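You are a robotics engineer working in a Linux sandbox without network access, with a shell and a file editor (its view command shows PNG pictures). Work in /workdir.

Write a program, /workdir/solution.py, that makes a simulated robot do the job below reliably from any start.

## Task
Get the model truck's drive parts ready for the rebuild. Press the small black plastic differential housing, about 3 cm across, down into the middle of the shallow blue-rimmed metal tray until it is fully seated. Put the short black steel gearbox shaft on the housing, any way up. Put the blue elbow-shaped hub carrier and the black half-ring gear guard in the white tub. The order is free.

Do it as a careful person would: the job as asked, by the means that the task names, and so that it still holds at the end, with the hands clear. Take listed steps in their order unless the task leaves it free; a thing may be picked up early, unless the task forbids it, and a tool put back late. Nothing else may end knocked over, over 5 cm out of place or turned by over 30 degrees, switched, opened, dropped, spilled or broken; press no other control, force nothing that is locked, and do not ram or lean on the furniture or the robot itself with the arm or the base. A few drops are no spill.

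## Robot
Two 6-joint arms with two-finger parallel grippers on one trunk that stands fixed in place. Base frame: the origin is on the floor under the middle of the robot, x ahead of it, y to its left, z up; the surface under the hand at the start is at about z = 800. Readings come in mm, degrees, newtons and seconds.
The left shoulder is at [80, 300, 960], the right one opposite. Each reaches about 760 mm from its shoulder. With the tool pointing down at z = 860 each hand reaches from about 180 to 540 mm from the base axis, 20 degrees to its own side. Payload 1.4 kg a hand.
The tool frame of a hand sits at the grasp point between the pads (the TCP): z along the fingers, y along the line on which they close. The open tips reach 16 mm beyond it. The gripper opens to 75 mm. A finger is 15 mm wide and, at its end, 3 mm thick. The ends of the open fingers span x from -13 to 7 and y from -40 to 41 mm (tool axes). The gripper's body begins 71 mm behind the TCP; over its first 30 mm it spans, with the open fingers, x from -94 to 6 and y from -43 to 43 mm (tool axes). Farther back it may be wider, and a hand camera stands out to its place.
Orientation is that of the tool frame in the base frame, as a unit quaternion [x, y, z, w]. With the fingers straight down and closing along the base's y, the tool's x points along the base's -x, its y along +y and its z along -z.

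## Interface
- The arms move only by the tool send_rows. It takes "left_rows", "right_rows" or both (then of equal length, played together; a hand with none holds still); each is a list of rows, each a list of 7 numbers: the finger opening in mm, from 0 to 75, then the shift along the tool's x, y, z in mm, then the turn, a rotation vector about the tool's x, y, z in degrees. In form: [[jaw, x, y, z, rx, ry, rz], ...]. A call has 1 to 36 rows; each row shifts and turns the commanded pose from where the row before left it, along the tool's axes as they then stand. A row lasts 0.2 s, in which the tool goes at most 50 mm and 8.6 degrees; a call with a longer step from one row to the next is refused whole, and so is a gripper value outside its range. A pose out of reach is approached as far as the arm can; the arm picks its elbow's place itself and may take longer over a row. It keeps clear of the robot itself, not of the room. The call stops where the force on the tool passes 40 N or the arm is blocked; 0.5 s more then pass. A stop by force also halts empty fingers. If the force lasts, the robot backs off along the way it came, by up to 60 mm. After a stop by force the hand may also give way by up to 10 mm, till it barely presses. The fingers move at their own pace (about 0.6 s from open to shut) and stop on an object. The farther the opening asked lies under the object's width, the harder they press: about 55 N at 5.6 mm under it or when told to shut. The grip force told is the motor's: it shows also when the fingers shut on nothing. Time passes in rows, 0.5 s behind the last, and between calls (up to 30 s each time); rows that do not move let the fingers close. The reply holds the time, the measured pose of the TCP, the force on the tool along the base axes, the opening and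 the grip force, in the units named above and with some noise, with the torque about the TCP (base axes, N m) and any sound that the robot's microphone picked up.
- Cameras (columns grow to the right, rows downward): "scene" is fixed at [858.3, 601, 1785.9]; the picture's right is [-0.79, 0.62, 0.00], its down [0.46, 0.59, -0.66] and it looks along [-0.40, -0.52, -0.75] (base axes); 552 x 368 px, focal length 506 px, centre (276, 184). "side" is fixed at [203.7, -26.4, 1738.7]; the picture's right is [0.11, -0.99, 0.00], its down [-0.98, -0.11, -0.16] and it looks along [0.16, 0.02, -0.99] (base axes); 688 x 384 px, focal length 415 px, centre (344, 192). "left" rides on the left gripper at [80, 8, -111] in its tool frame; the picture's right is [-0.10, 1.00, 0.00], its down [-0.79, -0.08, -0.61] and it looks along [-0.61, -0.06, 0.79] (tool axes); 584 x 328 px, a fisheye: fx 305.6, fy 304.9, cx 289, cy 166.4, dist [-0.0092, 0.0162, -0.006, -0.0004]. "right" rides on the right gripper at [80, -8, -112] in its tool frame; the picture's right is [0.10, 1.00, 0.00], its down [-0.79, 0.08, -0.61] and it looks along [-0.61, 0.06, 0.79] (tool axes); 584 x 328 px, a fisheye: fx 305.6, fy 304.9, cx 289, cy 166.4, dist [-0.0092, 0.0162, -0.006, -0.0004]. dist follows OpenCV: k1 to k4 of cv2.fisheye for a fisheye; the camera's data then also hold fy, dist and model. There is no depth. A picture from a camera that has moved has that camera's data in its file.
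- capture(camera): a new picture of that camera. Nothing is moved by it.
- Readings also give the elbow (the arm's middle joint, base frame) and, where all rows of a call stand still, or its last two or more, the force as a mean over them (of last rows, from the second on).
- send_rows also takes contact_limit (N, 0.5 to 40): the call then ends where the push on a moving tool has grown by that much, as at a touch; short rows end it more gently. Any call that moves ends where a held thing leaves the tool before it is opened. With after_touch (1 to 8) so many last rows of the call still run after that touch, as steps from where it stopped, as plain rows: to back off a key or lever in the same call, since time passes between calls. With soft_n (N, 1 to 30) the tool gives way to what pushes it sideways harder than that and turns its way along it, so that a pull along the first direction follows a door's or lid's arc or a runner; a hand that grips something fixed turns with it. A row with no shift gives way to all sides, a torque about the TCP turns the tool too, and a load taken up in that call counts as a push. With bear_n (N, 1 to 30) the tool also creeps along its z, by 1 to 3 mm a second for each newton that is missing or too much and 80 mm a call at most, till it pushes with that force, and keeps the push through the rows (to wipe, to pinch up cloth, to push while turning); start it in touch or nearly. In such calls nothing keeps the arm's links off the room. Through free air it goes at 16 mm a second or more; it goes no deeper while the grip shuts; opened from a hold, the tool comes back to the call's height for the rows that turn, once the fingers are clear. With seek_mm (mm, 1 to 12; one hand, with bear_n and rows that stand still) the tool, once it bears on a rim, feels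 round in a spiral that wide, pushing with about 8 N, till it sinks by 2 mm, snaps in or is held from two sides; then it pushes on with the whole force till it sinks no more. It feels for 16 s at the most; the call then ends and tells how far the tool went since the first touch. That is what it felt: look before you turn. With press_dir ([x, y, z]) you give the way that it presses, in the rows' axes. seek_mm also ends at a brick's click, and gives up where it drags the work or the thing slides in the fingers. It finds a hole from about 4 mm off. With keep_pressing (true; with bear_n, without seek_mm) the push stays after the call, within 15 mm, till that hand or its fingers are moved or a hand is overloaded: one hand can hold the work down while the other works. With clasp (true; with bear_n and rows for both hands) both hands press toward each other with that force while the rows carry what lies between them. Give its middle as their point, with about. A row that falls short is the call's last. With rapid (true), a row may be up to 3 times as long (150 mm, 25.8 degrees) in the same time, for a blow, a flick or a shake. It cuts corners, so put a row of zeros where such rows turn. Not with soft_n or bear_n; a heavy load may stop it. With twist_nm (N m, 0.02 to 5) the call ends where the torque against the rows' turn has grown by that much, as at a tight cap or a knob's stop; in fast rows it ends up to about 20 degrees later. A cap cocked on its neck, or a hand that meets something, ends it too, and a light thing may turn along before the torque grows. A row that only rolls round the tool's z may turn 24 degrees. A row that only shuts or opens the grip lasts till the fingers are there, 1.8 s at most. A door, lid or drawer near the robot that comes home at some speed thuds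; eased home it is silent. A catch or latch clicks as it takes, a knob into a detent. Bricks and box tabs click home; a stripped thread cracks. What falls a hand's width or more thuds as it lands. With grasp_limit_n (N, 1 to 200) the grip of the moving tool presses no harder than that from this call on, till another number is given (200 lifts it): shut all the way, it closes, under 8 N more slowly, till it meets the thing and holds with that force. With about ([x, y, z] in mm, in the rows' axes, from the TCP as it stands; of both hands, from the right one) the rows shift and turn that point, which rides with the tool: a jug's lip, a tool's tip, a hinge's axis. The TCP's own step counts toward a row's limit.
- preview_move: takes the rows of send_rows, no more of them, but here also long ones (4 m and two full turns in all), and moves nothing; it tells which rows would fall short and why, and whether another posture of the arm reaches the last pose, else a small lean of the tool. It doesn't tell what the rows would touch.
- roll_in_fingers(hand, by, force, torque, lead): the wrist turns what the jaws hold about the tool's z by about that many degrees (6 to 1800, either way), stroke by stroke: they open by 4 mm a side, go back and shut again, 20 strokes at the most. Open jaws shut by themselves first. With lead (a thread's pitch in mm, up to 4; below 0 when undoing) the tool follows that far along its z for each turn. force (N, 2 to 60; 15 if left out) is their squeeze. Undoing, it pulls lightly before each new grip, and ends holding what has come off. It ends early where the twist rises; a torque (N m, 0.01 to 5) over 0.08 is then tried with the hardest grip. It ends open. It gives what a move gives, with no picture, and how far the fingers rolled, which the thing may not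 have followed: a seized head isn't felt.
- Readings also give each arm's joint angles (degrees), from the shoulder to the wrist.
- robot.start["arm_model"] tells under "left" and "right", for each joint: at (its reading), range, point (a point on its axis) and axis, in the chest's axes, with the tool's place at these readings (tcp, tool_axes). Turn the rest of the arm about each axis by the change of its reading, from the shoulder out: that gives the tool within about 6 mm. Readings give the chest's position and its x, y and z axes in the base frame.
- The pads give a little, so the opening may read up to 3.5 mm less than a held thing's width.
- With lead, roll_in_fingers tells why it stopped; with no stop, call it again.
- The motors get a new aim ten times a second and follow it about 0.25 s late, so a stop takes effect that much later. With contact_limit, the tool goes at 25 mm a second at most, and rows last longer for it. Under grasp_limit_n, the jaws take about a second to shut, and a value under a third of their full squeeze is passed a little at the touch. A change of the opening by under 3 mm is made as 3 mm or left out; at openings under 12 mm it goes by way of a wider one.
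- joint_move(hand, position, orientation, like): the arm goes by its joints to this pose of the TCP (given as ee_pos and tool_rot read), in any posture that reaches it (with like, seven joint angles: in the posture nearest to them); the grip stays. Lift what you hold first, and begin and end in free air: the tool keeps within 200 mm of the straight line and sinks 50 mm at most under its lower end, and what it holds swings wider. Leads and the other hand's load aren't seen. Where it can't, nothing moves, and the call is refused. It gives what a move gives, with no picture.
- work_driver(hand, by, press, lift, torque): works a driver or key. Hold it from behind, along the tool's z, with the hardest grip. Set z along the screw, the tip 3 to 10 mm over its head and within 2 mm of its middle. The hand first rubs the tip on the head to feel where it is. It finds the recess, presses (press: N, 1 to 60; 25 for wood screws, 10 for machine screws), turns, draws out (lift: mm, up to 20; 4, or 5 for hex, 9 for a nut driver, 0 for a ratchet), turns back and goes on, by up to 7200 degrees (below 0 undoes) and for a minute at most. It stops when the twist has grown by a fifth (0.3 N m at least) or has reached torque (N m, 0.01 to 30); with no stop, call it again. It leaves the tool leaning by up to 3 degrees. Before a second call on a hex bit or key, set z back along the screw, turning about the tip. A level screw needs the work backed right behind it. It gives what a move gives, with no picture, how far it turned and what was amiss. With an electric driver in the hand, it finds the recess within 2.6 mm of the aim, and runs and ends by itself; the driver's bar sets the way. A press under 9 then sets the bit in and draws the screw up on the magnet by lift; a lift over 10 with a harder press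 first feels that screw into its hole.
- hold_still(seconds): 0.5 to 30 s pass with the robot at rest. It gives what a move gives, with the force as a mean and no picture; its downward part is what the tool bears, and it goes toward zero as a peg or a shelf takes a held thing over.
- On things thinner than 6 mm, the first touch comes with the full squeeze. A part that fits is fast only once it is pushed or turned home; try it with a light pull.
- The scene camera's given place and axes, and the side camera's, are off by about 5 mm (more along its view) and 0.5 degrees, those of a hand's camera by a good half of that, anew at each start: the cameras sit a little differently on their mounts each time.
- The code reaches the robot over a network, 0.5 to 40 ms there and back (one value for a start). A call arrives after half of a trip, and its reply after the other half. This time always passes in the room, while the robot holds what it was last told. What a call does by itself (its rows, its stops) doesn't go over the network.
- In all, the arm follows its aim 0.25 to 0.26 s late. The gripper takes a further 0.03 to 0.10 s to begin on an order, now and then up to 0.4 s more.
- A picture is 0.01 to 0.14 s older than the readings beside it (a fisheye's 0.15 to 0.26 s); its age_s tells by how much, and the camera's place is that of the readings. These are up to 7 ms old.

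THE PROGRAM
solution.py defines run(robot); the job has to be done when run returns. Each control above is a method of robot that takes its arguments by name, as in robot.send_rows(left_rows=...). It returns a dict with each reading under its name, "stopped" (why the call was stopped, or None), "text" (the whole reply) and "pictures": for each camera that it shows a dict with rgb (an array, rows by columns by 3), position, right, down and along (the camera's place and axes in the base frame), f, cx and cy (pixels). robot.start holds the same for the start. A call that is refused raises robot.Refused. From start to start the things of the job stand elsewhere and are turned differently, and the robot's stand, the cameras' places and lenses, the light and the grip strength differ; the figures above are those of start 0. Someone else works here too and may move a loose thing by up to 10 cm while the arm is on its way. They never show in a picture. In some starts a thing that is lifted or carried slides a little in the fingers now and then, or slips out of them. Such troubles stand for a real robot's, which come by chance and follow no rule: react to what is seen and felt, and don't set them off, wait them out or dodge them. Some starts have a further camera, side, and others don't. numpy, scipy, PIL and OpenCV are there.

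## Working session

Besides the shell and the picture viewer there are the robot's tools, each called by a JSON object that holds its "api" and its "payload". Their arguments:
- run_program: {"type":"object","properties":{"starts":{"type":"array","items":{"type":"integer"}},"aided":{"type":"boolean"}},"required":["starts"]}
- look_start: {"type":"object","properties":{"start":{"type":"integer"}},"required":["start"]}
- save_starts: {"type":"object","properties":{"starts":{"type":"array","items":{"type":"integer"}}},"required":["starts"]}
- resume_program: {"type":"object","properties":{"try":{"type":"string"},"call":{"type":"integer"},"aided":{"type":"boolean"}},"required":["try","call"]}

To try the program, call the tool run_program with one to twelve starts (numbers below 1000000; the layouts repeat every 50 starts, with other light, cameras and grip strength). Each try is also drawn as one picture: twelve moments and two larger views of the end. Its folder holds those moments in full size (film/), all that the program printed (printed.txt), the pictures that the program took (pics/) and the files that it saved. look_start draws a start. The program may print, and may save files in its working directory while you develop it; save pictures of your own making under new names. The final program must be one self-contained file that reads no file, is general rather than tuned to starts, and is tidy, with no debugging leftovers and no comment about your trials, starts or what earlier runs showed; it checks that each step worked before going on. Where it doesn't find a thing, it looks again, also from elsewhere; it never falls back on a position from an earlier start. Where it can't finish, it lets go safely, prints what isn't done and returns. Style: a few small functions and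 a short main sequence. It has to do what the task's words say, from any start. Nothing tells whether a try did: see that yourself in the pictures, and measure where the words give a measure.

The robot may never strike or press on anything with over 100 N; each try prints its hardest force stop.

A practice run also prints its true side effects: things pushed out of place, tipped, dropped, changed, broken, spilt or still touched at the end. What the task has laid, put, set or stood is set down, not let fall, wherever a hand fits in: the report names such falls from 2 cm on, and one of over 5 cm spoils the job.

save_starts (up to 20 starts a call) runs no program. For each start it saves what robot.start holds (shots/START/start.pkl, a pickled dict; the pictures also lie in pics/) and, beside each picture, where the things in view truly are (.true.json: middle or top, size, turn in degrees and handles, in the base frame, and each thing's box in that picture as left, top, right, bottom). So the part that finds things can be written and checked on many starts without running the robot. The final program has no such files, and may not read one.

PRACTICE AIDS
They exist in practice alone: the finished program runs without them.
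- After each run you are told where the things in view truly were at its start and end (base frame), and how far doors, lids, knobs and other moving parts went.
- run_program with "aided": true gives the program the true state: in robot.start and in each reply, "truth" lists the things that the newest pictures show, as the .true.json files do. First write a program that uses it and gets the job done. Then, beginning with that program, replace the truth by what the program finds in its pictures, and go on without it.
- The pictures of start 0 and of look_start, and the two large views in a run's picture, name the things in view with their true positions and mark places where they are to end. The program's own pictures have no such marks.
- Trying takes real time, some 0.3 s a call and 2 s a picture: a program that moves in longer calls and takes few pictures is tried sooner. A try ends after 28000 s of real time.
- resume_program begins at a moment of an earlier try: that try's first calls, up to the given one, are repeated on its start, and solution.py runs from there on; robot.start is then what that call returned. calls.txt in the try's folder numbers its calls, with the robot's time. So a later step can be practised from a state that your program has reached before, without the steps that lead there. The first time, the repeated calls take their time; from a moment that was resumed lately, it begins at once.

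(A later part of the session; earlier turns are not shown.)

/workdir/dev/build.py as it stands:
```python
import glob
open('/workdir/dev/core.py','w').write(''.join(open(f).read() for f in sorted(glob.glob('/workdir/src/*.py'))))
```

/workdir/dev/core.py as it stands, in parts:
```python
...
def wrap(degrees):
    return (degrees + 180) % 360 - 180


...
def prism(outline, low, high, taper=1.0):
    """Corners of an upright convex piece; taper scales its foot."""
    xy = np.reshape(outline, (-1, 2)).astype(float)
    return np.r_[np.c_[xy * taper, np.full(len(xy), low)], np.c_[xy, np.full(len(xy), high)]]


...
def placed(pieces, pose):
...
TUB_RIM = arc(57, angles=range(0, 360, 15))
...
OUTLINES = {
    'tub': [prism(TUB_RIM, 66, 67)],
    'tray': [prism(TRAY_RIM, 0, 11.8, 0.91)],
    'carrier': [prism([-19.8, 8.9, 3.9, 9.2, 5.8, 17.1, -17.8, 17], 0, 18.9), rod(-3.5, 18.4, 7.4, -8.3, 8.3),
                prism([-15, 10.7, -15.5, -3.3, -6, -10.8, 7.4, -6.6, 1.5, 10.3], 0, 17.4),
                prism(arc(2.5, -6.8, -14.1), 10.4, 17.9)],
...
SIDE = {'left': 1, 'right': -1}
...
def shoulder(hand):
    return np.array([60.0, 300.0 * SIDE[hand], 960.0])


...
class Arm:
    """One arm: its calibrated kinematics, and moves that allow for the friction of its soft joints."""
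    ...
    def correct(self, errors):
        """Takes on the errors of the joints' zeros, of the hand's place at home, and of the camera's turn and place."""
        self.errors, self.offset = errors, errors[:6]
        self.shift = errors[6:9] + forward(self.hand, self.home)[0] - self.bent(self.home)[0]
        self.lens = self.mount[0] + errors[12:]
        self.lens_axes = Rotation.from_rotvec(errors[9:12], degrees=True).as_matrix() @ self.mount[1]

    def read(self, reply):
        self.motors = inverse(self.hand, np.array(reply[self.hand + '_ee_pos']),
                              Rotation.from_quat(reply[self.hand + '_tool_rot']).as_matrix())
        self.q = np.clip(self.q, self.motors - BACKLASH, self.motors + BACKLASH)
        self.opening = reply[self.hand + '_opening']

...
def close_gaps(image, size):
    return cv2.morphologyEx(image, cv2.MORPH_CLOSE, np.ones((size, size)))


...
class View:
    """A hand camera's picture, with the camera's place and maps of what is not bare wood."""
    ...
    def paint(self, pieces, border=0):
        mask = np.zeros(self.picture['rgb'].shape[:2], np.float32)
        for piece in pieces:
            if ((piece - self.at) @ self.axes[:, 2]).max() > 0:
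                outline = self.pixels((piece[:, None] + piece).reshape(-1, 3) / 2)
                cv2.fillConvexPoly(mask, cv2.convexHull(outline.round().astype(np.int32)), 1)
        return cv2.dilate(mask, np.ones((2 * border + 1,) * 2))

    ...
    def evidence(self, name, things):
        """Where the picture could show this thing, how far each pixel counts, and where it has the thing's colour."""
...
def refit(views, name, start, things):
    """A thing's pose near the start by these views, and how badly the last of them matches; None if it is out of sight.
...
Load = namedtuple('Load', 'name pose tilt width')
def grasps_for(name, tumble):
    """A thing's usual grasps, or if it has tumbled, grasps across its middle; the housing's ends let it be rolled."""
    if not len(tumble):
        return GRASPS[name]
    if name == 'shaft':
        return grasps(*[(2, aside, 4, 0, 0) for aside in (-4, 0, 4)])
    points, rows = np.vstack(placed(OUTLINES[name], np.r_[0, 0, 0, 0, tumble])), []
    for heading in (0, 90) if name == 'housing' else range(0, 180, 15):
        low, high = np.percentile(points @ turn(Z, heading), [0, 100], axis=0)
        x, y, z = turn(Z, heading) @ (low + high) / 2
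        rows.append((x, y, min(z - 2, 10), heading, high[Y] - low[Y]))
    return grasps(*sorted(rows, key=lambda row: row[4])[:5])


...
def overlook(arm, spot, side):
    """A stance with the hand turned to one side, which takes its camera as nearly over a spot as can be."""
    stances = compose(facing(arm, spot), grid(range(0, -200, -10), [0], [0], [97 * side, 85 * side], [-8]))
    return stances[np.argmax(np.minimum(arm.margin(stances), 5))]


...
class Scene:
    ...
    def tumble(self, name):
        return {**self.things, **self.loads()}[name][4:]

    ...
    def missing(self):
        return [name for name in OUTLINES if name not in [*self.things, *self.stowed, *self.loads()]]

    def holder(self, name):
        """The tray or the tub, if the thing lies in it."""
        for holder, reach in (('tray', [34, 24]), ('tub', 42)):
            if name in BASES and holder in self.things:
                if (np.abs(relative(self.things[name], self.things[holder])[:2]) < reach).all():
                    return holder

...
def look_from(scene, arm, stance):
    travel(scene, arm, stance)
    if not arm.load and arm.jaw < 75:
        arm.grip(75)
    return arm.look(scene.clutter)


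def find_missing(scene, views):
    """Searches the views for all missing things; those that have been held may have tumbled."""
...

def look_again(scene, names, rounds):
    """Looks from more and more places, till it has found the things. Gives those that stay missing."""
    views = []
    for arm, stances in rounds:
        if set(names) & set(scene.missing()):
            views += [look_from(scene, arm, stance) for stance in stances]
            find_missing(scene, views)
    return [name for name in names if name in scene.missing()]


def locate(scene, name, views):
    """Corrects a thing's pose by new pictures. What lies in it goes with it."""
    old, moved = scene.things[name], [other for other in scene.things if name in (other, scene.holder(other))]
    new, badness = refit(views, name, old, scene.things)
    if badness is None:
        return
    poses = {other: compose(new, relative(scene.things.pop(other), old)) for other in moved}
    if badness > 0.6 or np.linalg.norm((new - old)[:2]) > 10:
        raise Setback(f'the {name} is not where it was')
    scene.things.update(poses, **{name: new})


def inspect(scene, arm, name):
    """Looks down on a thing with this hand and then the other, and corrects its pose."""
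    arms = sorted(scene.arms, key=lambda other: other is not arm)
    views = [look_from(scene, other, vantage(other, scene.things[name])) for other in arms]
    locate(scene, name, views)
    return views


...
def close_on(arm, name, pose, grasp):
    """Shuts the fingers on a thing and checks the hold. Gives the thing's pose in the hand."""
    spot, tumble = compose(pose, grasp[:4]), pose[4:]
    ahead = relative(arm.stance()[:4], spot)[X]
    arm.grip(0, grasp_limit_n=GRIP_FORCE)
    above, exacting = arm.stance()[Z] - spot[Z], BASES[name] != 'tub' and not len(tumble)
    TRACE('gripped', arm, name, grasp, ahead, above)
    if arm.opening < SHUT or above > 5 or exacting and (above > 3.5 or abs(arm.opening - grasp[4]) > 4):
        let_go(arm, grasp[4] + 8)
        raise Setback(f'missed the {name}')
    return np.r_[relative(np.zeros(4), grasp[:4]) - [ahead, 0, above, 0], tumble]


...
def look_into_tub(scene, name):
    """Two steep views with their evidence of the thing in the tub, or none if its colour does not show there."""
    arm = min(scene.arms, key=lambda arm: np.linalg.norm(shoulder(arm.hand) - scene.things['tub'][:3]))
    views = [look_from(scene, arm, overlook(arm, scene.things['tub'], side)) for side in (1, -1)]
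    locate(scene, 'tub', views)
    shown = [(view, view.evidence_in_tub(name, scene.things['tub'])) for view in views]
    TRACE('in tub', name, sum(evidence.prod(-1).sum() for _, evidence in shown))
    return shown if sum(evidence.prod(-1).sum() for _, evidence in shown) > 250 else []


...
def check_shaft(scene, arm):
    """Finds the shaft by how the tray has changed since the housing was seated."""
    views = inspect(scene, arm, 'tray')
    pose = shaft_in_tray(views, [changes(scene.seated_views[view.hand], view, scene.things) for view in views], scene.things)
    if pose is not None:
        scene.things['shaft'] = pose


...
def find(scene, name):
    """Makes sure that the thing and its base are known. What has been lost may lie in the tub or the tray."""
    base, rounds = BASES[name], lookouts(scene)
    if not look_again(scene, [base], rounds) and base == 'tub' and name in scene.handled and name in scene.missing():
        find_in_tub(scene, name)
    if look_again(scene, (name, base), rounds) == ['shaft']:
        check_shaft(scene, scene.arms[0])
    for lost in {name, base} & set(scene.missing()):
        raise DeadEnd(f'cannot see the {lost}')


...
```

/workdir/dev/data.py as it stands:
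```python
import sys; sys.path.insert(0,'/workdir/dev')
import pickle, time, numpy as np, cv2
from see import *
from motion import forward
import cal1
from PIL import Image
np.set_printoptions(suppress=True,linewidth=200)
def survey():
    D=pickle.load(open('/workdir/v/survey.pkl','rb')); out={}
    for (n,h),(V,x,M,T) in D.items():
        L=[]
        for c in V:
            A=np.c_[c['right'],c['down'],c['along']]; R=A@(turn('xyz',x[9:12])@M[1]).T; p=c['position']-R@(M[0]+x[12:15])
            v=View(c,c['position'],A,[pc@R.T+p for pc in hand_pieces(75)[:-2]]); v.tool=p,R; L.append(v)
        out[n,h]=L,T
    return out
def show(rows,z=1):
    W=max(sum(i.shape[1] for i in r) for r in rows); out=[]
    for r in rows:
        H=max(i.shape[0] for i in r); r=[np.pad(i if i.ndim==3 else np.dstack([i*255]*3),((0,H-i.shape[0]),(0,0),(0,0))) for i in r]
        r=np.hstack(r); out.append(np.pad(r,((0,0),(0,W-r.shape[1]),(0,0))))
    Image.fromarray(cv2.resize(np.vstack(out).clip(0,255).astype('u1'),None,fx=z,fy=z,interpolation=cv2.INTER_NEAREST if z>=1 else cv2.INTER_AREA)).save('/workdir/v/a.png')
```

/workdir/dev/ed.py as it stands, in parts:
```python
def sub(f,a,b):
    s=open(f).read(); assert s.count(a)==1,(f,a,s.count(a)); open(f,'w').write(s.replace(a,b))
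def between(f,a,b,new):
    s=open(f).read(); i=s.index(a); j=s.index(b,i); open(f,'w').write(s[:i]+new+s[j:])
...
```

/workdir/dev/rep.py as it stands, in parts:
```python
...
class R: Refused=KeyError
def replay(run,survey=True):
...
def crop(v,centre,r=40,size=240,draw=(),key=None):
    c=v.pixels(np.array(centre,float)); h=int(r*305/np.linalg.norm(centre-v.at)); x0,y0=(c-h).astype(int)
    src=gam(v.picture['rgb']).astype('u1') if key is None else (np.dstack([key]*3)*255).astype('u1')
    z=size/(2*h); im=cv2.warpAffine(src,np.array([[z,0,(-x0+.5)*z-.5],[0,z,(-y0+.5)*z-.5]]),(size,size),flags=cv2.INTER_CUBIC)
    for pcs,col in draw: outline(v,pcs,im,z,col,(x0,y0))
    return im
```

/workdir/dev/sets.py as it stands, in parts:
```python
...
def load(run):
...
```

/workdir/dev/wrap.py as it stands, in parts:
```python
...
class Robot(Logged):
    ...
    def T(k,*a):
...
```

```bash
cd /workdir; cat dev/ed.py dev/use.sh dev/faults.py dev/brief.py dev/rep.py dev/wrap.py dev/final.py
```

```text
def sub(f,a,b):
    s=open(f).read(); assert s.count(a)==1,(f,a,s.count(a)); open(f,'w').write(s.replace(a,b))
def between(f,a,b,new):
    s=open(f).read(); i=s.index(a); j=s.index(b,i); open(f,'w').write(s[:i]+new+s[j:])
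A,B,C,D,J=['/workdir/src/'+n+'.py' for n in('a_base','b_arm','c_see','d_plan','e_job')]
#!/bin/bash
# use.sh [module function]: makes solution.py a dev wrapper
m=${1:-wrap}; f=${2:-run}
echo "import sys; sys.path.insert(0,'/workdir/dev'); from $m import $f as run" > /workdir/solution.py
"""fault injection for practice"""
import os, re, numpy as np, wrap, core
def number(): return int(re.search(r'start(\d+)',os.getcwd())[1])
def only(names):
    def main(robot):
        scene=core.Scene(robot); core.insist(scene,core.survey)
        for name in 3*names: core.work_on(scene,name)
        core.insist(scene,core.withdraw)
        for name in names: print(f'The {name} is', 'in its place.' if core.is_done(scene, name) else 'NOT in its place.')
    return main
def slack(arm):
    """lets the load slip the way the gripper does"""
    w=arm.opening; arm.load=None; arm.jaw=w+3.2; arm.send([arm.aim],still=1); arm.jaw=0.; arm.send([arm.aim],still=1)
def shaft_off(robot):
    """the first laying of the shaft goes wrong"""
    n=number(); place=core.place
    off=[(0,6.5,5,0),(0,-6.5,5,0),(3,7,5,15),(-3,-7,5,-15)][n%4]; state=[0]
    def bad(scene,arm,base,pose):
        if base=='housing' and not state[0]: state[0]=1; pose=pose+off; print('FAULT',off)
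        place(scene,arm,base,pose)
    core.place=bad
    try: wrap.run(robot,only(('housing','shaft')))
    finally: core.place=place
def tumbling(names):
    """each thing is dropped till it has tumbled"""
    def run(robot):
        pick=core.pick; count=core.Counter(); rng=np.random.default_rng(number())
        def bad(scene,name,arm,grasp,tilt):
            r=arm.robot
            if r.T[name][4]>12 and count[name]<9: count[name]=9; print('TUMBLED',name,r.T[name][4])
            pick(scene,name,arm,grasp,tilt)
            if count[name]<3:
                count[name]+=1; s=arm.stance(); s[2]=800+grasp[2]+rng.choice([35,50,70])
                s[4]=s[4]+30 if s[4]<25 else s[4]-30*(arm.margin(s-[0,0,0,0,30])>3)
                arm.go(s,step=10,still=1); slack(arm); raise core.Setback('FAULT dropped '+name)
        core.pick=bad
        try: wrap.run(robot,only(names))
        finally: core.pick=pick
    return run
tumble_housing=tumbling(('housing',)); tumble_tub=tumbling(('guard','carrier'))
def into_tub(robot):
    """one of the tub's things is dropped from above the tub"""
    n=number(); approach=core.approach; count=core.Counter(); rng=np.random.default_rng(n)
    def bad(scene,arm,guide,target,heights):
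        approach(scene,arm,guide,target,heights[:1]+[11] if 0 else heights) if not(guide=='tub' and arm.load and not count[arm.load.name]) else drop(scene,arm,target,heights)
    def drop(scene,arm,target,heights):
        name=arm.load.name; count[name]+=1; s=arm.raised(target(),heights[0]); s[:2]=scene.things['tub'][:2]+rng.uniform(-15,15,2)
        while arm.margin(s)<4: s[4]+=4
        core.travel(scene,arm,s); slack(arm); raise core.Setback('FAULT dropped '+name)
    core.approach=bad
    try: wrap.run(robot,only(('guard','carrier')))
    finally: core.approach=approach
import sys,glob,re
for d in sorted(sum([glob.glob(f'/workdir/runs/{a}*') for a in sys.argv[1:]],[])):
    out=d.split('/')[-1]+':'
    for l in open(d+'/trace.txt'):
        l=re.sub(r'\s+',' ',l).strip().replace('[ ','[').replace(' ]',']').replace('. ',' ').replace('.]',']'); m=re.match(r'(c\d+) p\d+ (.*)',l)
        if not m:
            if l.startswith('calls'): out+=' t'+l.split()[5].split('.')[0]
            elif l.startswith('!'):
                if 'held thing left' not in l: out+=' <'+l[:70]+'>'
            elif 'is in its place' not in l: out+=' <'+l[:120]+'>'
            continue
        c,l=m.groups(); w=l.split()
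        if w[0]=='refit' and float(w[3])>.45: out+=f' BAD({c} {w[1]} {w[3]})'
        elif w[0]=='PLAN':
            t=re.search(r'\] (\d+) (\w+) \[(.*)\]',l)
            if not t: out+=' RESCUE'
        elif w[0]=='gripped': out+=' | '+w[1]
        elif w[0]=='placed': out+='>'+w[1]
        elif w[0]=='pressed': out+=' P'+w[1]
        elif w[0]=='released':
            v=[float(x) for x in re.search(r'\[(.*)\]',l)[1].split()]; out+=' '+w[1][0]
            if w[1] in('housing','shaft'): out+='(%.1f,%.1f,%.0f)'%tuple(v[:3]) if abs(v[0])+abs(v[1])<60 else '-'
        elif w[0]=='shaft': out+=' seat'+w[2]
        elif w[:2]==['in','tub']: out+=' %.0f'%float(w[3]) if float(w[3])<150 else ''
    print(out)
"""replay a wrap log offline: views (with calibration as in the run), truth at each picture"""
import sys; sys.path.insert(0,'/workdir/dev')
import build, core, pickle, time
from core import *
from wrap import truth
from data import show
np.set_printoptions(suppress=True,linewidth=220,precision=1)
core.TRACE=lambda *a:None
class R: Refused=KeyError
def replay(run,survey=True):
    L=pickle.load(open(f'/workdir/runs/{run}/log.pkl','rb')); r=R(); r.start=L[0][2]; arms={h:Arm(r,h) for h in SIDE}; V=[]; clutter=np.zeros((0,3)); T=truth(r.start); notes=[]
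    cal=[k['errors'] for n,k,_ in L if n=='note' and k['kind']=='cal']
    if cal:
        for a,e in zip(arms.values(),cal[-1]): a.correct(e)
    for n,k,rep in L:
        if n=='send_rows':
            for h,a in arms.items():
                if h+'_rows' in k: a.read(rep)
        if n=='capture' and k['camera'] in SIDE:
            h=k['camera']; T={**T,**truth(rep)}; v=View(arms[h],rep['pictures'][h],clutter); v.T=T; v.stance=arms[h].stance(); v.tool=arms[h].pose(); v.opening=arms[h].opening; V.append(v)
        if n=='note':
            notes.append((len(V)-1,k))
            if k['kind']=='survey': clutter=k['clutter']
    return arms,V,notes
def gam(im,g=.65): return (255*(im/255)**g)
def outline(v,pieces,im,z=1,col=(255,0,0),off=(0,0)):
    for pc in pieces:
        cv2.polylines(im,[cv2.convexHull((((v.pixels(pc)-off)+.5)*z-.5).round().astype(np.int32))],True,col,1)
def crop(v,centre,r=40,size=240,draw=(),key=None):
    c=v.pixels(np.array(centre,float)); h=int(r*305/np.linalg.norm(centre-v.at)); x0,y0=(c-h).astype(int)
    src=gam(v.picture['rgb']).astype('u1') if key is None else (np.dstack([key]*3)*255).astype('u1')
    z=size/(2*h); im=cv2.warpAffine(src,np.array([[z,0,(-x0+.5)*z-.5],[0,z,(-y0+.5)*z-.5]]),(size,size),flags=cv2.INTER_CUBIC)
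    for pcs,col in draw: outline(v,pcs,im,z,col,(x0,y0))
    return im
"""dev wrapper: logs, truth comparison"""
import sys; sys.path.insert(0,'/workdir/dev')
import build, core, pickle, time, traceback, numpy as np
from kin import Logged
np.set_printoptions(suppress=True,linewidth=220,precision=1)
TN={'tub':('screw tub',0),'tray':('blue parts tray top',0),'carrier':('blue hub carrier',0),'guard':('gear guard',0),'housing':('differential housing',-45),'shaft':('gearbox shaft',-62)}
def truth(r):
    T={t['name']+(' top' if 'top' in t else ''):t for t in r.get('truth',[])}; out={}
    for k,(n,dy) in TN.items():
        if n in T: t=T[n]; P=t.get('centre',t.get('top')); out[k]=np.array([P[0],P[1],t['foot_top_z'][0] if 'centre' in t else P[2]-2,t['yaw']+dy,t.get('tilt',0)],float)
    if 'shaft' in out: out['shaft'][:4]=core.compose(out['shaft'][:4],[0,.75,0,0])
    return out
class Robot(Logged):
    def __init__(s,r): super().__init__(r); s.T=truth(r.start); s.n=0; s.pics=0; s.last=r.start
    def __getattr__(s,n):
        f=Logged.__getattr__(s,n)
        def g(**k):
            r=f(**k); s.n+=1
            s.T.update(truth(r))
            if n=='capture': s.pics+=1
            else:
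                s.last=r
                ex=[l for l in r['text'].split('\n') if not l.startswith(('t:','left','right','chest'))and l.strip()]
                if ex and (r['stopped'] or any(w in ' '.join(ex) for w in ('ound','lick','hud'))): print('  !',s.n,r['stopped'],' '.join(ex)[:200])
            return r
        return g
def err(robot,name,p):
    if name not in robot.T or p is None: return ''
    t=robot.T[name]; e=p[:4]-t[:4]; e[3]=core.wrap(e[3]) if name!='tub' else 0
    return f'err {e} tilt {t[4]:.0f}'
def tracer(robot):
    def T(k,*a):
        tag=f'c{robot.n} p{robot.pics-1}'
        if k=='survey':
            sc=robot.scene=a[0]; print(tag,'survey',*[f'{n} {(p[:4]-robot.T[n][:4])[:2] if robot.T else p}' for n,p in sc.things.items()]); robot.note(kind='survey',things=dict(sc.things),clutter=sc.clutter)
        elif k=='calibrate': robot.note(kind='cal',errors=a[0])
        elif k=='search': print(tag,'search',a[0],'%.2f'%a[1],a[2],err(robot,a[0],a[2])) if robot.pics>24 or a[1]>.2 else None
        elif k=='plan': print(tag,'PLAN',a[0],round(a[1],1),a[2].hand,*a[3:])
        elif k=='refit':
            print(tag,' refit',a[0],'s %.2f'%a[3],err(robot,a[0],a[2])); robot.note(kind='refit',name=a[0],start=a[1],pose=a[2],truth=dict(robot.T),things=dict(robot.scene.things))
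        elif k=='setback':
            if not isinstance(a[0],core.Setback): print('EXC',traceback.format_exc()[-700:])
        elif k=='land': print(tag,' land',np.array(a))
        elif k=='gripped': print(tag,' gripped b%.0f'%a[0].q[2],a[0].opening,np.array(a[3:]),inhand(robot,a[0],a[1],core.relative(np.zeros(4),a[2])-[a[3],0,a[4],0]))
        elif k=='pressed': print(tag,' pressed %.0f'%a[1],robot.last[a[0].hand+'_force'])
        elif k=='lifted': robot.note(kind='lifted',load=tuple(a[0].load)); print(tag,' lifted',a[0].opening,inhand(robot,a[0],a[0].load.name,a[0].load.pose))
        elif k=='placed': robot.note(kind='placed',load=tuple(a[0].load),stance=a[0].stance()); print(tag,' placed b%.0f'%a[0].q[2],a[0].opening,inhand(robot,a[0],a[1],a[0].load.pose))
        elif k=='released' and robot.T:
            b=core.BASES[a[1]]; robot.note(kind='released',name=a[1],truth=dict(robot.T))
            print(tag,' released',a[1],'rel',core.relative(robot.T[a[1]][:4],robot.T[b][:4]),'tilt',robot.T[a[1]][4])
        elif k=='shaft': robot.note(kind='shaft',things=dict(robot.scene.things)); print(tag,' shaft seat %.2f beside %.2f'%a[:2],core.relative(a[2],robot.scene.things['tray'])[[0,1,3]],'true',core.relative(robot.T['shaft'][:4],robot.T['tray'][:4]) if robot.T else '')
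        else: print(tag,' ',k,*a)
    return T
def inhand(robot,arm,name,pose):
    if name not in robot.T: return ''
    e=core.relative(robot.T[name][:4],arm.stance()[:4])-pose[:4]; e[3]=core.wrap(e[3]); return f'{e} tilt {robot.T[name][4]:.0f}'
def run(robot,main=None):
    sys.stdout=open('trace.txt','w',buffering=1); robot=Robot(robot); core.TRACE=tracer(robot); t0=time.time()
    try: (main or core.run)(robot)
    except Exception: traceback.print_exc(file=sys.stdout)
    finally: robot.save(); print('calls',robot.n,'pics',robot.pics,'t',robot.last['t'],'real %.0f'%(time.time()-t0))
"""writes the self-contained solution.py"""
import glob,re
s=''.join(open(f).read() for f in sorted(glob.glob('/workdir/src/*.py')))
s=''.join(l for l in s.splitlines(True) if not re.match(r'\s*TRACE\(',l))
assert 'TRACE' not in s
open('/workdir/solution.py','w').write(s); compile(s,'solution.py','exec'); print(len(s.splitlines()),'lines')
```

```bash
cd /workdir; ls runs | tail -15; cut -c1-190 runs/058_start69/trace.txt | grep -v '^ *[0-9]* *land' | sed -n 1,140p
```

```text
056_start86
057_start26
057_start38
057_start65
057_start72
058_start64
058_start66
058_start67
058_start68
058_start69
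058_start70
058_start71
058_start73
058_start74
058_start75
c50 p23 survey tub [-0.1  0.8] tray [-1.2  0.3] carrier [-1.  -0.2] guard [-2.4  0.6] housing [-1.3  0.6] shaft [-0.  -0.1]
c50 p23 PLAN guard 5.8 left [  1.1  13.6  13.  370.    4. ] 27 None [380.  20. 800. 315.]
c54 p24  refit guard s 0.14 err [-3.3  2.2 -0.2  1.1] tilt 0
c56 p25  refit guard s 0.14 err [-3.1  2.  -0.3  1.2] tilt 0
c58 p25  land [-0.4  1.4 -1.1]
c60 p25  gripped b38 5.9 [-1.1 -4.3] [ 3.1 -0.5  0.3 -6.9] tilt 0
c61 p25  lifted 5.9 [ 1.8 -0.7 -1.1 -7. ] tilt 1
c61 p25 PLAN guard 4.8 left [ 0.  13.4  8.7 10.   5.9] 27 None [380.  20. 800. 315.]
c65 p25  land [ 0.9 -2.   3.1]
c66 p25  land [ 0.7 -1.6  2.6]
c66 p25  placed b96 6.2 [ 0.8  1.3 -2.6 -6.7] tilt 1
c68 p25  released guard rel [  75.2 -225.8    0.    98. ] tilt 0.0
c68 p25 PLAN guard 1.1 right [-15.1  -5.7  13.  450.    4. ] 20 tub [ 18. -12.   6. 300.]
c72 p26  refit guard s 0.13 err [-1.   1.1  0.3  0.2] tilt 0
c74 p27  refit guard s 0.14 err [-1.2  0.3  1.  -0.2] tilt 0
c76 p27  land [-0.1 -1.3 -0.7]
c77 p27  gripped b78 5.5 [-0.9 -0.8] [ 0.6  0.2 -1.   8.1] tilt 3
c78 p27  lifted 5.5 [ 0.3  1.1 -1.5  8.1] tilt 3
c78 p27 PLAN guard 0.8 right [-15.1  -6.6  12.2  90.    5.5] 20 tub [ 18. -12.   6. 300.]
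c80 p28  refit tub s 0.14 err [-1.6  1.7  0.   0. ] tilt 0
c83 p29  refit tub s 0.13 err [-0.4  0.2  0.   0. ] tilt 0
c85 p29  land [-0.2 -0.3  0.1]
c85 p29  placed b44 5.5 [-0.9  1.2  1.9  7. ] tilt 2
c88 p29  released guard rel [-4.6 20.   4.  85. ] tilt 0.0
c96 p31  refit tub s 0.12 err [0.  0.5 0.  0. ] tilt 0
c96 p31   in tub guard 1857.4829
c96 p31 PLAN carrier 5.7 right [ -3.   1.   8. 180.  31.] 34 tub [  0.  24.  12. 260.]
c100 p32  refit carrier s 0.13 err [-1.2 -0.5 -0.5 -1.4] tilt 0
c102 p33  refit carrier s 0.17 err [-1.3  0.2 -1.6 -1. ] tilt 0
c104 p33  land [-1.  -0.4 -0.7]
c105 p33  gripped b96 30.4 [-0.6 -0.7] [-1.3 -0.5  1.6 -0. ] tilt 0
c106 p33  lifted 30.4 [-0.6 -0.3  1.  -0.2] tilt 1
c106 p33 PLAN carrier 4.5 right [  -2.4    1.     7.3 -180.    31. ] 34 tub [  0.  24.  12. 260.]
c108 p34  refit tub s 0.19 err [-0.9 -0.   0.   0. ] tilt 0
c111 p35  refit tub s 0.21 err [-0.2 -1.4  0.   0. ] tilt 0
c113 p35  land [-1.1  0.3 -1.9]
c113 p35  placed b54 30.4 [-1.   0.   2.9  0.3] tilt 1
c116 p35  released carrier rel [-14.3 -14.8   4.   35. ] tilt 0.0
c124 p37  refit tub s 0.18 err [-0.1  0.4  0.   0. ] tilt 0
c124 p37   in tub carrier 2468.9277
c124 p37 PLAN housing 4.4 left [ 4.   1.5  4.5  0.  14.3] 40 tray [  0.   0.   2. 280.]
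c128 p38  refit housing s 0.13 err [-1.9  0.5 -0.1  1.1] tilt 0
c130 p39  refit housing s 0.13 err [-1.6  0.3 -0.2  0.8] tilt 0
c132 p40  refit housing s 0.13 err [-1.3  0.3 -0.3  0.7] tilt 0
c134 p41  refit housing s 0.14 err [-1.   0.2 -0.5  0.7] tilt 0
c135 p41  land [0.3 0.3 0.8]
c136 p41  gripped b108 14.7 [0.3 1.5] [ 0.1 -0.4 -0.5  1.2] tilt 3
c137 p41  lifted 13.6 [ 0.4  0.7 -6.4 -2.6] tilt 17
c137 p41 PLAN housing 2.9 left [ 4.3  1.5  6.   0.  14.7] 40 tray [  0.   0.   2. 280.]
  ! 138 stopped in row 19 (left hand): the held thing left the tool; the commanded pose is now the measured one stopped in row 19 (left hand): the held thing left the tool; the commanded pos
left arm: the housing has slipped out
c144 p43 search housing 0.16 [588.4   9.5 800.  407.1 246.   -0. ] err [ -7.6   6.5  -2.  109.1] tilt 180
c144 p43 PLAN housing 53.2 left [  0.5  -0.8   7.5 270.   30.8] 40 -26
c147 p44  refit tray s 0.13 err [-1.4  1.7 -0.2  0.5] tilt 0
c149 p45  refit tray s 0.13 err [-0.9  1.2 -0.7  1.3] tilt 0
c151 p46  refit tray s 0.12 err [-0.5  0.9 -1.1  1.7] tilt 0
c153 p47  refit tray s 0.13 err [-0.1  0.5 -1.5  1.7] tilt 0
c154 p47  land [-0.4  0.4 -0. ]
c155 p47  gripped b51 2.2 [-0.6  0.9] [  8.5 -23.1 -10.5 118.4] tilt 116
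left arm: the housing has slipped out
c161 p49 search housing 0.30 None 
c166 p51 search housing 0.30 None 
c178 p57 search housing 0.30 None 
c191 p63 search housing 0.30 None 
c203 p69 search housing 0.30 None 
c216 p75 search housing 0.30 None 
cannot see the housing
c220 p77 search housing 0.30 None 
c225 p79 search housing 0.30 None 
c237 p85 search housing 0.30 None 
c250 p91 search housing 0.30 None 
c262 p97 search housing 0.30 None 
c275 p103 search housing 0.30 None 
cannot see the housing
c279 p105 search housing 0.30 None 
c284 p107 search housing 0.30 None 
c297 p113 search housing 0.30 None 
c310 p119 search housing 0.30 None 
c322 p125 search housing 0.30 None 
c335 p131 search housing 0.30 None 
cannot see the housing
The carrier is in its place.
The guard is in its place.
The housing is NOT in its place.
The shaft is NOT in its place.
calls 336 pics 132 t 831.8 real 1316
```

```bash
cd /workdir; cat > /tmp/e1.py <<'EOF'
import sys; sys.path.insert(0,'/workdir/dev')
from ed import *
between(J,'def look_again(','def locate(','''def look_closely(scene, name):
    """Two steep views of a thing, by the nearer hand."""
    arm = min(scene.arms, key=lambda arm: np.linalg.norm(shoulder(arm.hand) - scene.things[name][:3]))
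    return [look_from(scene, arm, overlook(arm, scene.things[name], side)) for side in (1, -1)]


def find_anew(scene, name, views):
    """How a thing has tumbled, or how it lies in the tray, shows for sure only with the help of steep views."""
    steep = look_closely(scene, name)
    if scene.holder(name) == 'tray':
        locate(scene, 'tray', steep)
    pose = scene.things.pop(name)
    find_missing(scene, views + steep)
    scene.things.setdefault(name, pose)


def look_again(scene, names, rounds):
    """Looks from more and more places, till it has found the things. Gives those that stay missing."""
    views, lost = [], scene.missing()
    for arm, stances in rounds:
        if set(names) & set(scene.missing()):
            views += [look_from(scene, arm, stance) for stance in stances]
            find_missing(scene, views)
    for name in lost:
        if name in scene.things and (len(scene.tumble(name)) or scene.holder(name) == 'tray'):
            find_anew(scene, name, views)
    return [name for name in names if name in scene.missing()]


''')
sub(J,'''    arm = min(scene.arms, key=lambda arm: np.linalg.norm(shoulder(arm.hand) - scene.things['tub'][:3]))
    views = [look_from(scene, arm, overlook(arm, scene.things['tub'], side)) for side in (1, -1)]
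''','''    views = look_closely(scene, 'tub')
''')
sub(J,'''    if arm.opening < SHUT or above > 5 or exacting and (above > 3.5 or abs(arm.opening - grasp[4]) > 4):
''','''    too_thin = arm.opening < (5 if name == 'housing' else SHUT)
    if too_thin or above > 5 or exacting and (above > 3.5 or abs(arm.opening - grasp[4]) > 4):
''')
sub(J,'''    if look_again(scene, (name, base), rounds) == ['shaft']:
        check_shaft(scene, scene.arms[0])
''','''    if look_again(scene, (name, base), rounds[:2]) == ['housing'] == [name]:
        find_missing(scene, inspect(scene, scene.arms[0], 'tray'))
    if look_again(scene, (name, base), rounds[2:]) == ['shaft']:
        check_shaft(scene, scene.arms[0])
''') if 0 else None
sub(D,"for heading in (0, 90) if name == 'housing'","for heading in (0, 20, 90, 160) if name == 'housing'")
EOF
python /tmp/e1.py; python - <<'EOF'
import glob,json,numpy as np
from collections import defaultdict
D=defaultdict(list)
for s in range(40):
    seen={}
    for f in glob.glob(f'/workdir/shots/{s}/pics/*.true.json'):
        j=json.load(open(f)); j=j if isinstance(j,list) else j.get('things',j)
        for t in j:
            P=t.get('centre',t.get('top'))
            seen[t['name']]=P
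    for k,P in seen.items(): D[k].append(P)
for k in ('screw tub','blue parts tray','blue hub carrier','gear guard','differential housing','gearbox shaft'):
    a=np.array(D[k]); print(k,len(a),np.sort(a[:,0])[[0,1,2,-3,-2,-1]],np.sort(a[:,1])[[0,1,2,-3,-2,-1]])
EOF
```

```text
screw tub 40 [479. 480. 483. 618. 626. 688.] [-200. -200. -191.  -62.  -45.  -41.]
blue parts tray 40 [483. 489. 491. 644. 662. 664.] [-88. -75. -36. 116. 123. 136.]
blue hub carrier 40 [219. 233. 252. 452. 459. 481.] [-188. -128. -124.   87.  108.  133.]
gear guard 40 [461. 464. 466. 670. 676. 691.] [ 19.  33.  40. 211. 215. 226.]
differential housing 40 [265. 267. 308. 507. 514. 578.] [-59. -48. -20. 211. 239. 262.]
gearbox shaft 40 [249. 291. 298. 505. 517. 523.] [-216. -178. -172.   42.   73.  101.]
```

```bash
cd /workdir; cat > /tmp/e2.py <<'EOF'
import sys; sys.path.insert(0,'/workdir/dev')
from ed import *
sub(J,'''    if look_again(scene, (name, base), rounds) == ['shaft']:
        check_shaft(scene, scene.arms[0])
''','''    unseen = look_again(scene, (name, base), rounds)
    if unseen == ['shaft']:
        check_shaft(scene, scene.arms[0])
    elif unseen == ['housing']:
        find_missing(scene, inspect(scene, scene.arms[0], 'tray'))
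''')
EOF
python /tmp/e2.py; python dev/build.py
grep -n 'PLAN housing' -A60 runs/058_start71/trace.txt | cut -c1-150 | tail -62; grep -n 'PLAN shaft' -A30 runs/036_start21/trace.txt | cut -c1-150 | tail -16
```

```text
34:c111 p35 PLAN housing 2.2 left [  0.    1.5   4.5 180.   14.3] 20 tray [  0.   0.   2. 100.]
35-c115 p36  refit housing s 0.12 err [-0.5  0.5  0.1  0.4] tilt 0
36-c117 p37  refit housing s 0.13 err [-0.5  0.2  0.3 -0. ] tilt 0
37-c119 p38  refit housing s 0.14 err [-0.8 -0.1  0.6 -0.3] tilt 0
38-c121 p39  refit housing s 0.15 err [-0.9 -0.4  0.7 -0.5] tilt 0
39-c122 p39  land [0.8 0.1 0.1]
40-c123 p39  gripped b76 13.8 [0.5 0.2] [ 0.8 -1.4 -0.7  1. ] tilt 0
41-c124 p39  lifted 13.8 [ 0.7 -0.7 -1.7  1. ] tilt 0
42:c124 p39 PLAN housing 1.6 left [  -0.5    1.5    4.7 -180.    14.3] 20 tray [  0.   0.   2. 110.]
43-c128 p40  refit tray s 0.20 err [-0.6  0.2  0.5  0.4] tilt 0
44-c130 p41  refit tray s 0.20 err [-0.4  0.6  1.2 -0.5] tilt 0
45-c132 p42  refit tray s 0.19 err [-0.2  1.2  2.  -1. ] tilt 0
46-c134 p43  refit tray s 0.17 err [-0.1  1.8  2.8 -1.1] tilt 0
47-c135 p43  land [ 0.2  0.3 -0.1]
48-c135 p43  placed b48 13.8 [ 1.7  0.9 -0.7  1.2] tilt 2
49-c137 p43  pressed 15 [-0.4, 0.9, 15.7]
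50-c140 p43  released housing rel [ -0.6   1.9   2.  111. ] tilt 0.0
51-c146 p45  refit tray s 0.14 err [-2.5 -0.4  2.8 -0.3] tilt 0
52-c146 p45  refit housing s 0.30 err [-3.5  0.9  2.8  1.7] tilt 0
53-c146 p45 PLAN shaft 13.3 right [-8.   0.   5.   0.   8.8] 10 None [380.   0. 800.  15.]
54-c149 p46  refit shaft s 0.14 err [-1.5 -0.6 -0.  -0.7] tilt 0
55-c151 p47  refit shaft s 0.14 err [-1.7 -0.5 -0.  -0.5] tilt 0
56-c153 p48  refit shaft s 0.18 err [-1.7 -0.5  0.2 -0.4] tilt 0
57-c155 p49  refit shaft s 0.30 err [-1.7 -0.8  0.4 -0.5] tilt 0
58-c156 p49  land [-0.4 -0.4  0.5]
59-c157 p49  gripped b98 9.0 [-0.4 -0.3] [ 0.9 -1.8 -0.4 -0.6] tilt 0
60-c158 p49  lifted 9.0 [ 1.1 -1.4 -1.  -0.4] tilt 0
61-c158 p49 PLAN shaft 13.1 right [-8.4  0.   4.7  0.   9. ] 10 None [380.   0. 800.  15.]
62-c162 p49  land [-0.6 -0.7  0.7]
63-c162 p49  placed b69 9.0 [ 2.4 -0.2 -0.7  0.3] tilt 1
64-c164 p49  released shaft rel [ -5.7 110.1  -2.  -80. ] tilt 0.0
65-c164 p49 PLAN shaft 9.9 left [-8.   0.   5.   0.   8.8] 10 housing [  4.   -0.5  12.5 180. ]
66-c168 p50  refit shaft s 0.14 err [-0.9  0.5 -0.   0.6] tilt 0
67-c170 p51  refit shaft s 0.13 err [-0.9  0.5 -0.   0.2] tilt 0
68-c172 p52  refit shaft s 0.15 err [-0.9  0.5  0.  -0. ] tilt 0
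69-c174 p53  refit shaft s 0.18 err [-1.   0.4  0.1  0.2] tilt 0
70-c175 p53  land [0.7 0.9 0.7]
71-c176 p53  gripped b70 8.5 [0.9 0.3] [ 1.5 -0.5 -0.1  0.7] tilt 0
72-c177 p53  lifted 8.5 [ 0.5 -0.5 -1.8  0.8] tilt 0
73-c177 p53 PLAN shaft 9.4 left [-7.1  0.   5.3  0.   8.8] 10 housing [  4.   -0.5  12.5 180. ]
74-c180 p54  refit tray s 0.19 err [-1.1  1.2  2.9 -0.6] tilt 0
75-c182 p55  refit tray s 0.18 err [-1.1  1.2  3.1 -0.7] tilt 0
76-c184 p56  refit tray s 0.17 err [-1.   1.3  3.2 -0.6] tilt 0
77-c186 p57  refit tray s 0.17 err [-1.   1.3  3.2 -0.7] tilt 0
78-c187 p57  land [-3.3  1.9 -2.7]
79-c189 p57  land [0.1 0.4 1.2]
80-c189 p57  placed b34 8.5 [-0.   0.6  1.1  0.6] tilt 1
81-c191 p57  released shaft rel [  7.8  -2.4   3.  176. ] tilt 45.0
82-c198 p59  refit tray s 0.15 err [-2.4 -0.1  3.2 -0.5] tilt 0
83-c198 p59  refit tray s 0.17 err [-2.   0.4  3.3  0. ] tilt 0
84-c198 p59  refit tray s 0.17 err [-1.6  0.6  3.2 -0. ] tilt 0
85-c198 p59  refit tray s 0.13 err [-3.5 -1.4  3.1 -0.7] tilt 0
86-c198 p59  refit tray s 0.13 err [-3.3 -0.9  3.  -0.6] tilt 0
87-c198 p59  shaft seat 0.35 beside 0.52 [  6.  14. 120.] true [ -1.1  10.1   5.  -73. ]
88-The carrier is in its place.
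89-The guard is in its place.
90-The housing is in its place.
91-The shaft is in its place.
92-calls 199 pics 60 t 495.9 real 906
70:c173 p58 PLAN shaft 11.5 left [-6.9  0.   4.3  0.   8.8] 10 housing [  4.   -0.5  12.5 180. ]
71-c176 p59  refit tray s 0.18 err [-0.6  0.7  1.9  0.1] tilt 0
72-c178 p60  refit tray s 0.21 err [-0.4  0.8  2.1 -0.2] tilt 0
73-c180 p61  refit tray s 0.21 err [-0.2  1.3  2.5 -0.3] tilt 0
74-c182 p62  refit tray s 0.20 err [-0.2  1.4  2.6 -0.2] tilt 0
75-c183 p62  land [-2.4  1.8 -2.3]
76-c185 p62  land [ 0.1  1.1 -2.2]
77-c185 p62  placed b32 8.4 [0.3 1.1 0.1 0.4] tilt 1
78-c187 p62  released shaft rel [   6.    -0.1   10.  -176. ] tilt 6.0
79-c194 p64  refit tray s 0.14 err [-1.5 -0.5  2.6 -0.1] tilt 0
80-c194 p64  glint 0.56
81-The carrier is in its place.
82-The guard is in its place.
83-The housing is in its place.
84-The shaft is in its place.
85-calls 195 pics 65 t 419.1 real 710
```

```bash
cd /workdir; ls runs | awk -F_start '{print $2%50, $1"_start"$2}' | sort -n -k1,1 -k2,2 | awk '{a[$1]=$2} END{for(k in a) print k, a[k]}' | sort -n | awk '{printf "%s ",$2}'; nproc; cat dev/shafts.py
```

```text
054_start50 053_start51 046_start52 053_start53 053_start54 053_start55 054_start56 053_start57 053_start58 046_start59 053_start60 053_start61 053_start62 053_start63 058_start64 057_start65 058_start66 058_start67 058_start68 058_start69 058_start70 058_start71 057_start72 058_start73 058_start74 058_start75 057_start26 037_start27 046_start78 056_start79 037_start30 037_start31 046_start32 037_start33 046_start34 046_start85 056_start86 037_start37 057_start38 046_start39 2
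import sys,glob,re,numpy as np
rows=[]
for d in sorted(sum([glob.glob(f'/workdir/runs/{a}*') for a in sys.argv[1:]],[])):
    L=open(d+'/trace.txt').read().split('\n'); num=lambda l:[float(x) for x in re.search(r'\[(.*?)\]',l)[1].split()]
    for i,l in enumerate(L):
        if 'released shaft' in l and abs(num(l)[0])+abs(num(l)[1])<30:
            t=[x for x in L[:i] if 'refit tray' in x][-1]; lands=[x for x in L[i-7:i] if ' land ' in x]; p=[x for x in L[:i] if ' placed ' in x][-1]
            rows.append(num(l)[:3]+num(t)[:3]+num(lands[-1])+[len(lands)]+num(p)[:3]); print(d[-11:],np.round(rows[-1][:3],1),'tray',np.round(rows[-1][3:6],1),'land',rows[-1][6:10],'hand',rows[-1][10:],l.split()[-1]) if rows[-1][0]>5 or rows[-1][0]<1 or abs(rows[-1][1])>2.5 or abs(rows[-1][5])>2 else 0
r=np.array(rows); np.set_printoptions(precision=2,suppress=True,linewidth=200); print(len(r),'mean',r.mean(0),'\nsd',r.std(0))
```

```bash
cd /workdir; cat > /tmp/v1.py <<'EOF'
import sys; sys.path.insert(0,'/workdir/dev')
from rep import *
arms,V,notes=replay('058_start71')
ims=[]
for i,k in notes:
    if k['kind']=='refit' and k['name']=='tray' and i in (40,43,54,57):
        v=V[i]; th=k['things']; ev=v.evidence('tray',th)
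        c=k['pose'][:3]+[0,0,6]
        ims.append(np.vstack([crop(v,c,70,300,[(placed(OUTLINES['tray'],k['pose']),(255,0,0))]),crop(v,c,70,300,key=ev[...,0]*(0.4+0.6*ev[...,1])+0.25*(1-ev[...,1]))]))
c=V[-1].T['housing'][:3]+[0,0,8]
ims.append(np.vstack([crop(V[-2],c,45,300),crop(V[-1],c,45,300)]))
cv2.imwrite('/tmp/a.png',np.hstack(ims)[...,::-1])
EOF
python /tmp/v1.py
```

```text
(no output)
```

View /tmp/a.png

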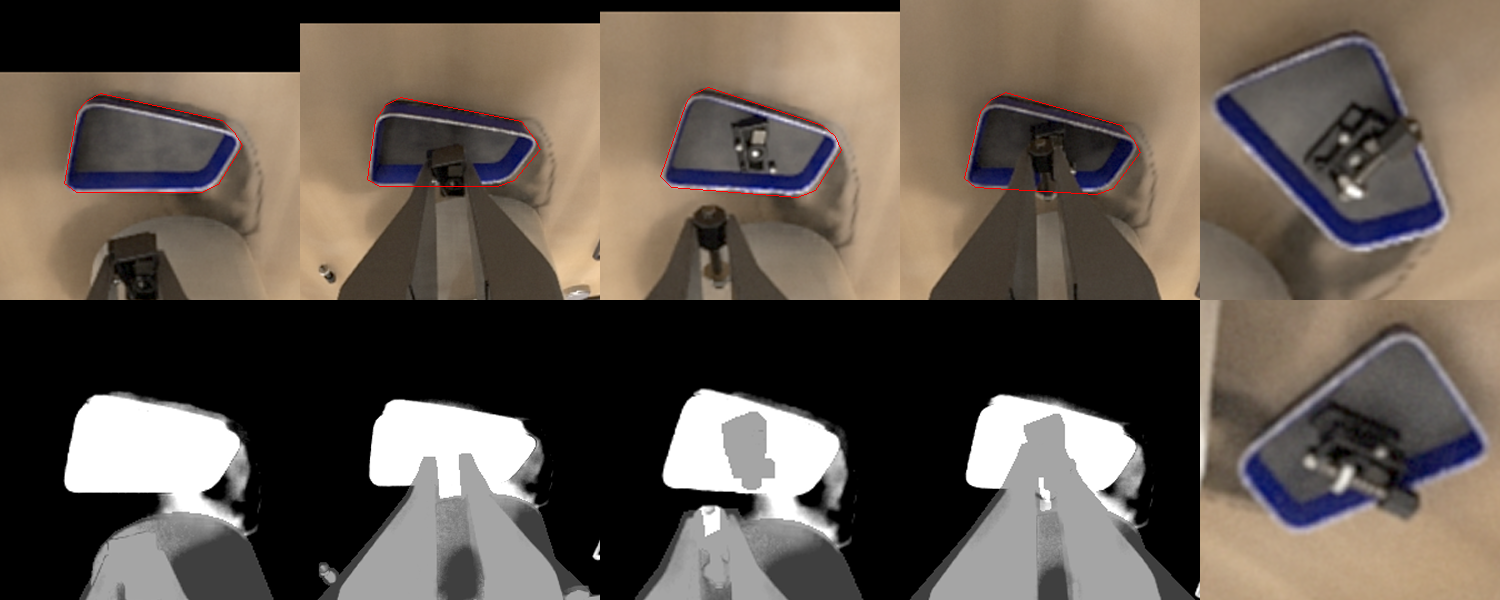

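```bash
cd /workdir; cat > dev/t_tray.py <<'EOF'
"""tray refits of the approaches, replayed with other evidence"""
import sys,glob; sys.path.insert(0,'/workdir/dev')
from rep import *
def sequences(run):
    L=pickle.load(open(f'/workdir/runs/{run}/log.pkl','rb')); r=R(); r.start=L[0][2]; arms={h:Arm(r,h) for h in SIDE}
    cal=[k['errors'] for n,k,_ in L if n=='note' and k['kind']=='cal']
    for a,e in zip(arms.values(),cal[-1]): a.correct(e)
    seq=[]; last=None; clutter=np.zeros((0,3)); hand=None
    import copy
    for n,k,rep in L:
        if n=='send_rows':
            for h,a in arms.items():
                if h+'_rows' in k: a.read(rep); hand=h
        if n=='capture': last=(copy.copy(arms[k['camera']]),rep['pictures'][k['camera']])
        if n=='note':
            if k['kind']=='survey': clutter=k['clutter']
            if k['kind']=='lifted': arms[hand].load=Load(*k['load']); seq=[]
            if k['kind']=='refit' and k['name']=='tray' and last[0].load: seq.append((View(*last,clutter),k))
            if k['kind']=='placed':
                if len(seq)>=4: yield k['load'][0],seq[-4:]
                seq=[]
                for a in arms.values(): a.load=None
def shadow(view):
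    rgb=view.picture['rgb'].astype(np.float32)+1
    return view.maps['cover']
plain=View.evidence
def variant(kind):
    def ev(self,name,things):
        e=plain(self,name,things)
        if name=='tray' and kind:
            tinted=np.maximum(self.maps['blue'],np.maximum(self.maps['white'],self.maps['black']))
            if kind==1: e[...,1]*=1-np.clip(e[...,0]-tinted,0,1)
            if kind==2:
                hull=cv2.dilate(close_gaps(self.maps['blue'],41),np.ones((13,13)))
                e[...,1]*=1-e[...,0]*(1-hull)
            if kind==3 and 'tub' in things:
                tub=self.paint(placed([prism(TUB_RIM*1.35,0,1)],things['tub']))
                e[...,1]*=1-tub*np.clip(e[...,0]-tinted,0,1)
        return e
    return ev
if __name__=='__main__':
    out=[]
    for d in sorted(sum([glob.glob(f'/workdir/runs/{a}*') for a in sys.argv[2:]],[])):
        run=d.split('/')[-1]
        for name,seq in sequences(run):
            row=[]
            for kind in (0,1,2,3):
                View.evidence=variant(kind); pose=seq[0][1]['start'].copy(); pose[2]=800 if name=='shaft' else pose[2]
                for i in range(4): pose,bad=refit([v for v,_ in seq[:i+1]],'tray',pose,seq[i][1]['things'])
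                k=seq[-1][1]; t=k['truth']['tray'][:4]; way=(t[:3]-seq[-1][0].at)[:2]; way/=np.linalg.norm(way); e=pose-t
                row.append([e[:2]@way,e[0]*-way[1]+e[1]*way[0],e[2],wrap(e[3]),bad])
            out.append((run,name,np.array(row))); print(run,name[0],*[np.array(r[:3]) for r in row],flush=True)
    pickle.dump(out,open(f'/workdir/v/tray_{sys.argv[1]}.pkl','wb'))
EOF
export OMP_NUM_THREADS=1 OPENBLAS_NUM_THREADS=1; python dev/build.py; (timeout 560 python dev/t_tray.py a 058 046 > /tmp/ta.txt 2>&1 &) ; timeout 560 python dev/t_tray.py b 053 036_start21 037 > /tmp/tb.txt 2>&1; sleep 20; grep -h 'start71\|start21' /tmp/ta.txt /tmp/tb.txt; tail -2 /tmp/ta.txt /tmp/tb.txt; python - <<'EOF'
import pickle,numpy as np
np.set_printoptions(precision=2,suppress=True,linewidth=200)
o=sum([pickle.load(open(f'/workdir/v/tray_{a}.pkl','rb')) for a in 'ab'],[])
for nm in ('housing','shaft'):
    r=np.array([x[2] for x in o if x[1]==nm]); print(nm,len(r))
    for k in range(4): print(k,'mean',r[:,k].mean(0),'sd',r[:,k].std(0),'z range',r[:,k,2].min().round(1),r[:,k,2].max().round(1))
EOF
```

```text
058_start71 h [-1.8 -0.1  2.8] [-0.2 -0.5  0.7] [-0.4 -0.2  2. ] [-1.2 -0.3  1.5]
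058_start71 s [-0.6 -0.9  1.9] [ 0.3 -1.1  0.6] [-0.1 -0.9  1.7] [-0.7 -0.9  1.7]
036_start21 h [-1.6 -0.2  1.8] [-0.4 -0.5  0.5] [-0.3 -0.4  1.2] [-1.3 -0.3  1. ]
036_start21 s [-1.  -0.4  2.1] [-0.1 -0.7  0.8] [-0.1 -0.5  1.4] [-0.9 -0.5  1.5]
housing 42
0 mean [-0.18  0.18 -1.05  0.49  0.14] sd [1.28 1.07 0.96 0.93 0.04] z range -2.6 2.8
1 mean [ 0.36  0.16 -1.3   0.55  0.12] sd [1.25 1.08 0.73 0.83 0.01] z range -2.7 0.7
2 mean [ 0.2   0.17 -1.19  0.39  0.13] sd [1.19 1.06 0.84 0.96 0.03] z range -2.8 2.0
3 mean [-0.16  0.18 -1.1   0.54  0.13] sd [1.26 1.06 0.79 0.89 0.03] z range -2.6 1.5
shaft 41
0 mean [-0.34  0.19 -1.07  0.44  0.14] sd [1.03 1.03 0.93 0.78 0.04] z range -2.6 2.1
1 mean [ 0.14  0.18 -1.31  0.48  0.12] sd [0.97 1.07 0.74 0.67 0.02] z range -2.5 0.8
2 mean [-0.03  0.18 -1.19  0.37  0.15] sd [1.02 1.06 0.85 0.76 0.05] z range -2.5 1.7
3 mean [-0.33  0.19 -1.09  0.47  0.14] sd [1.03 1.03 0.88 0.76 0.04] z range -2.6 1.7tail: option used in invalid context -- 2
```

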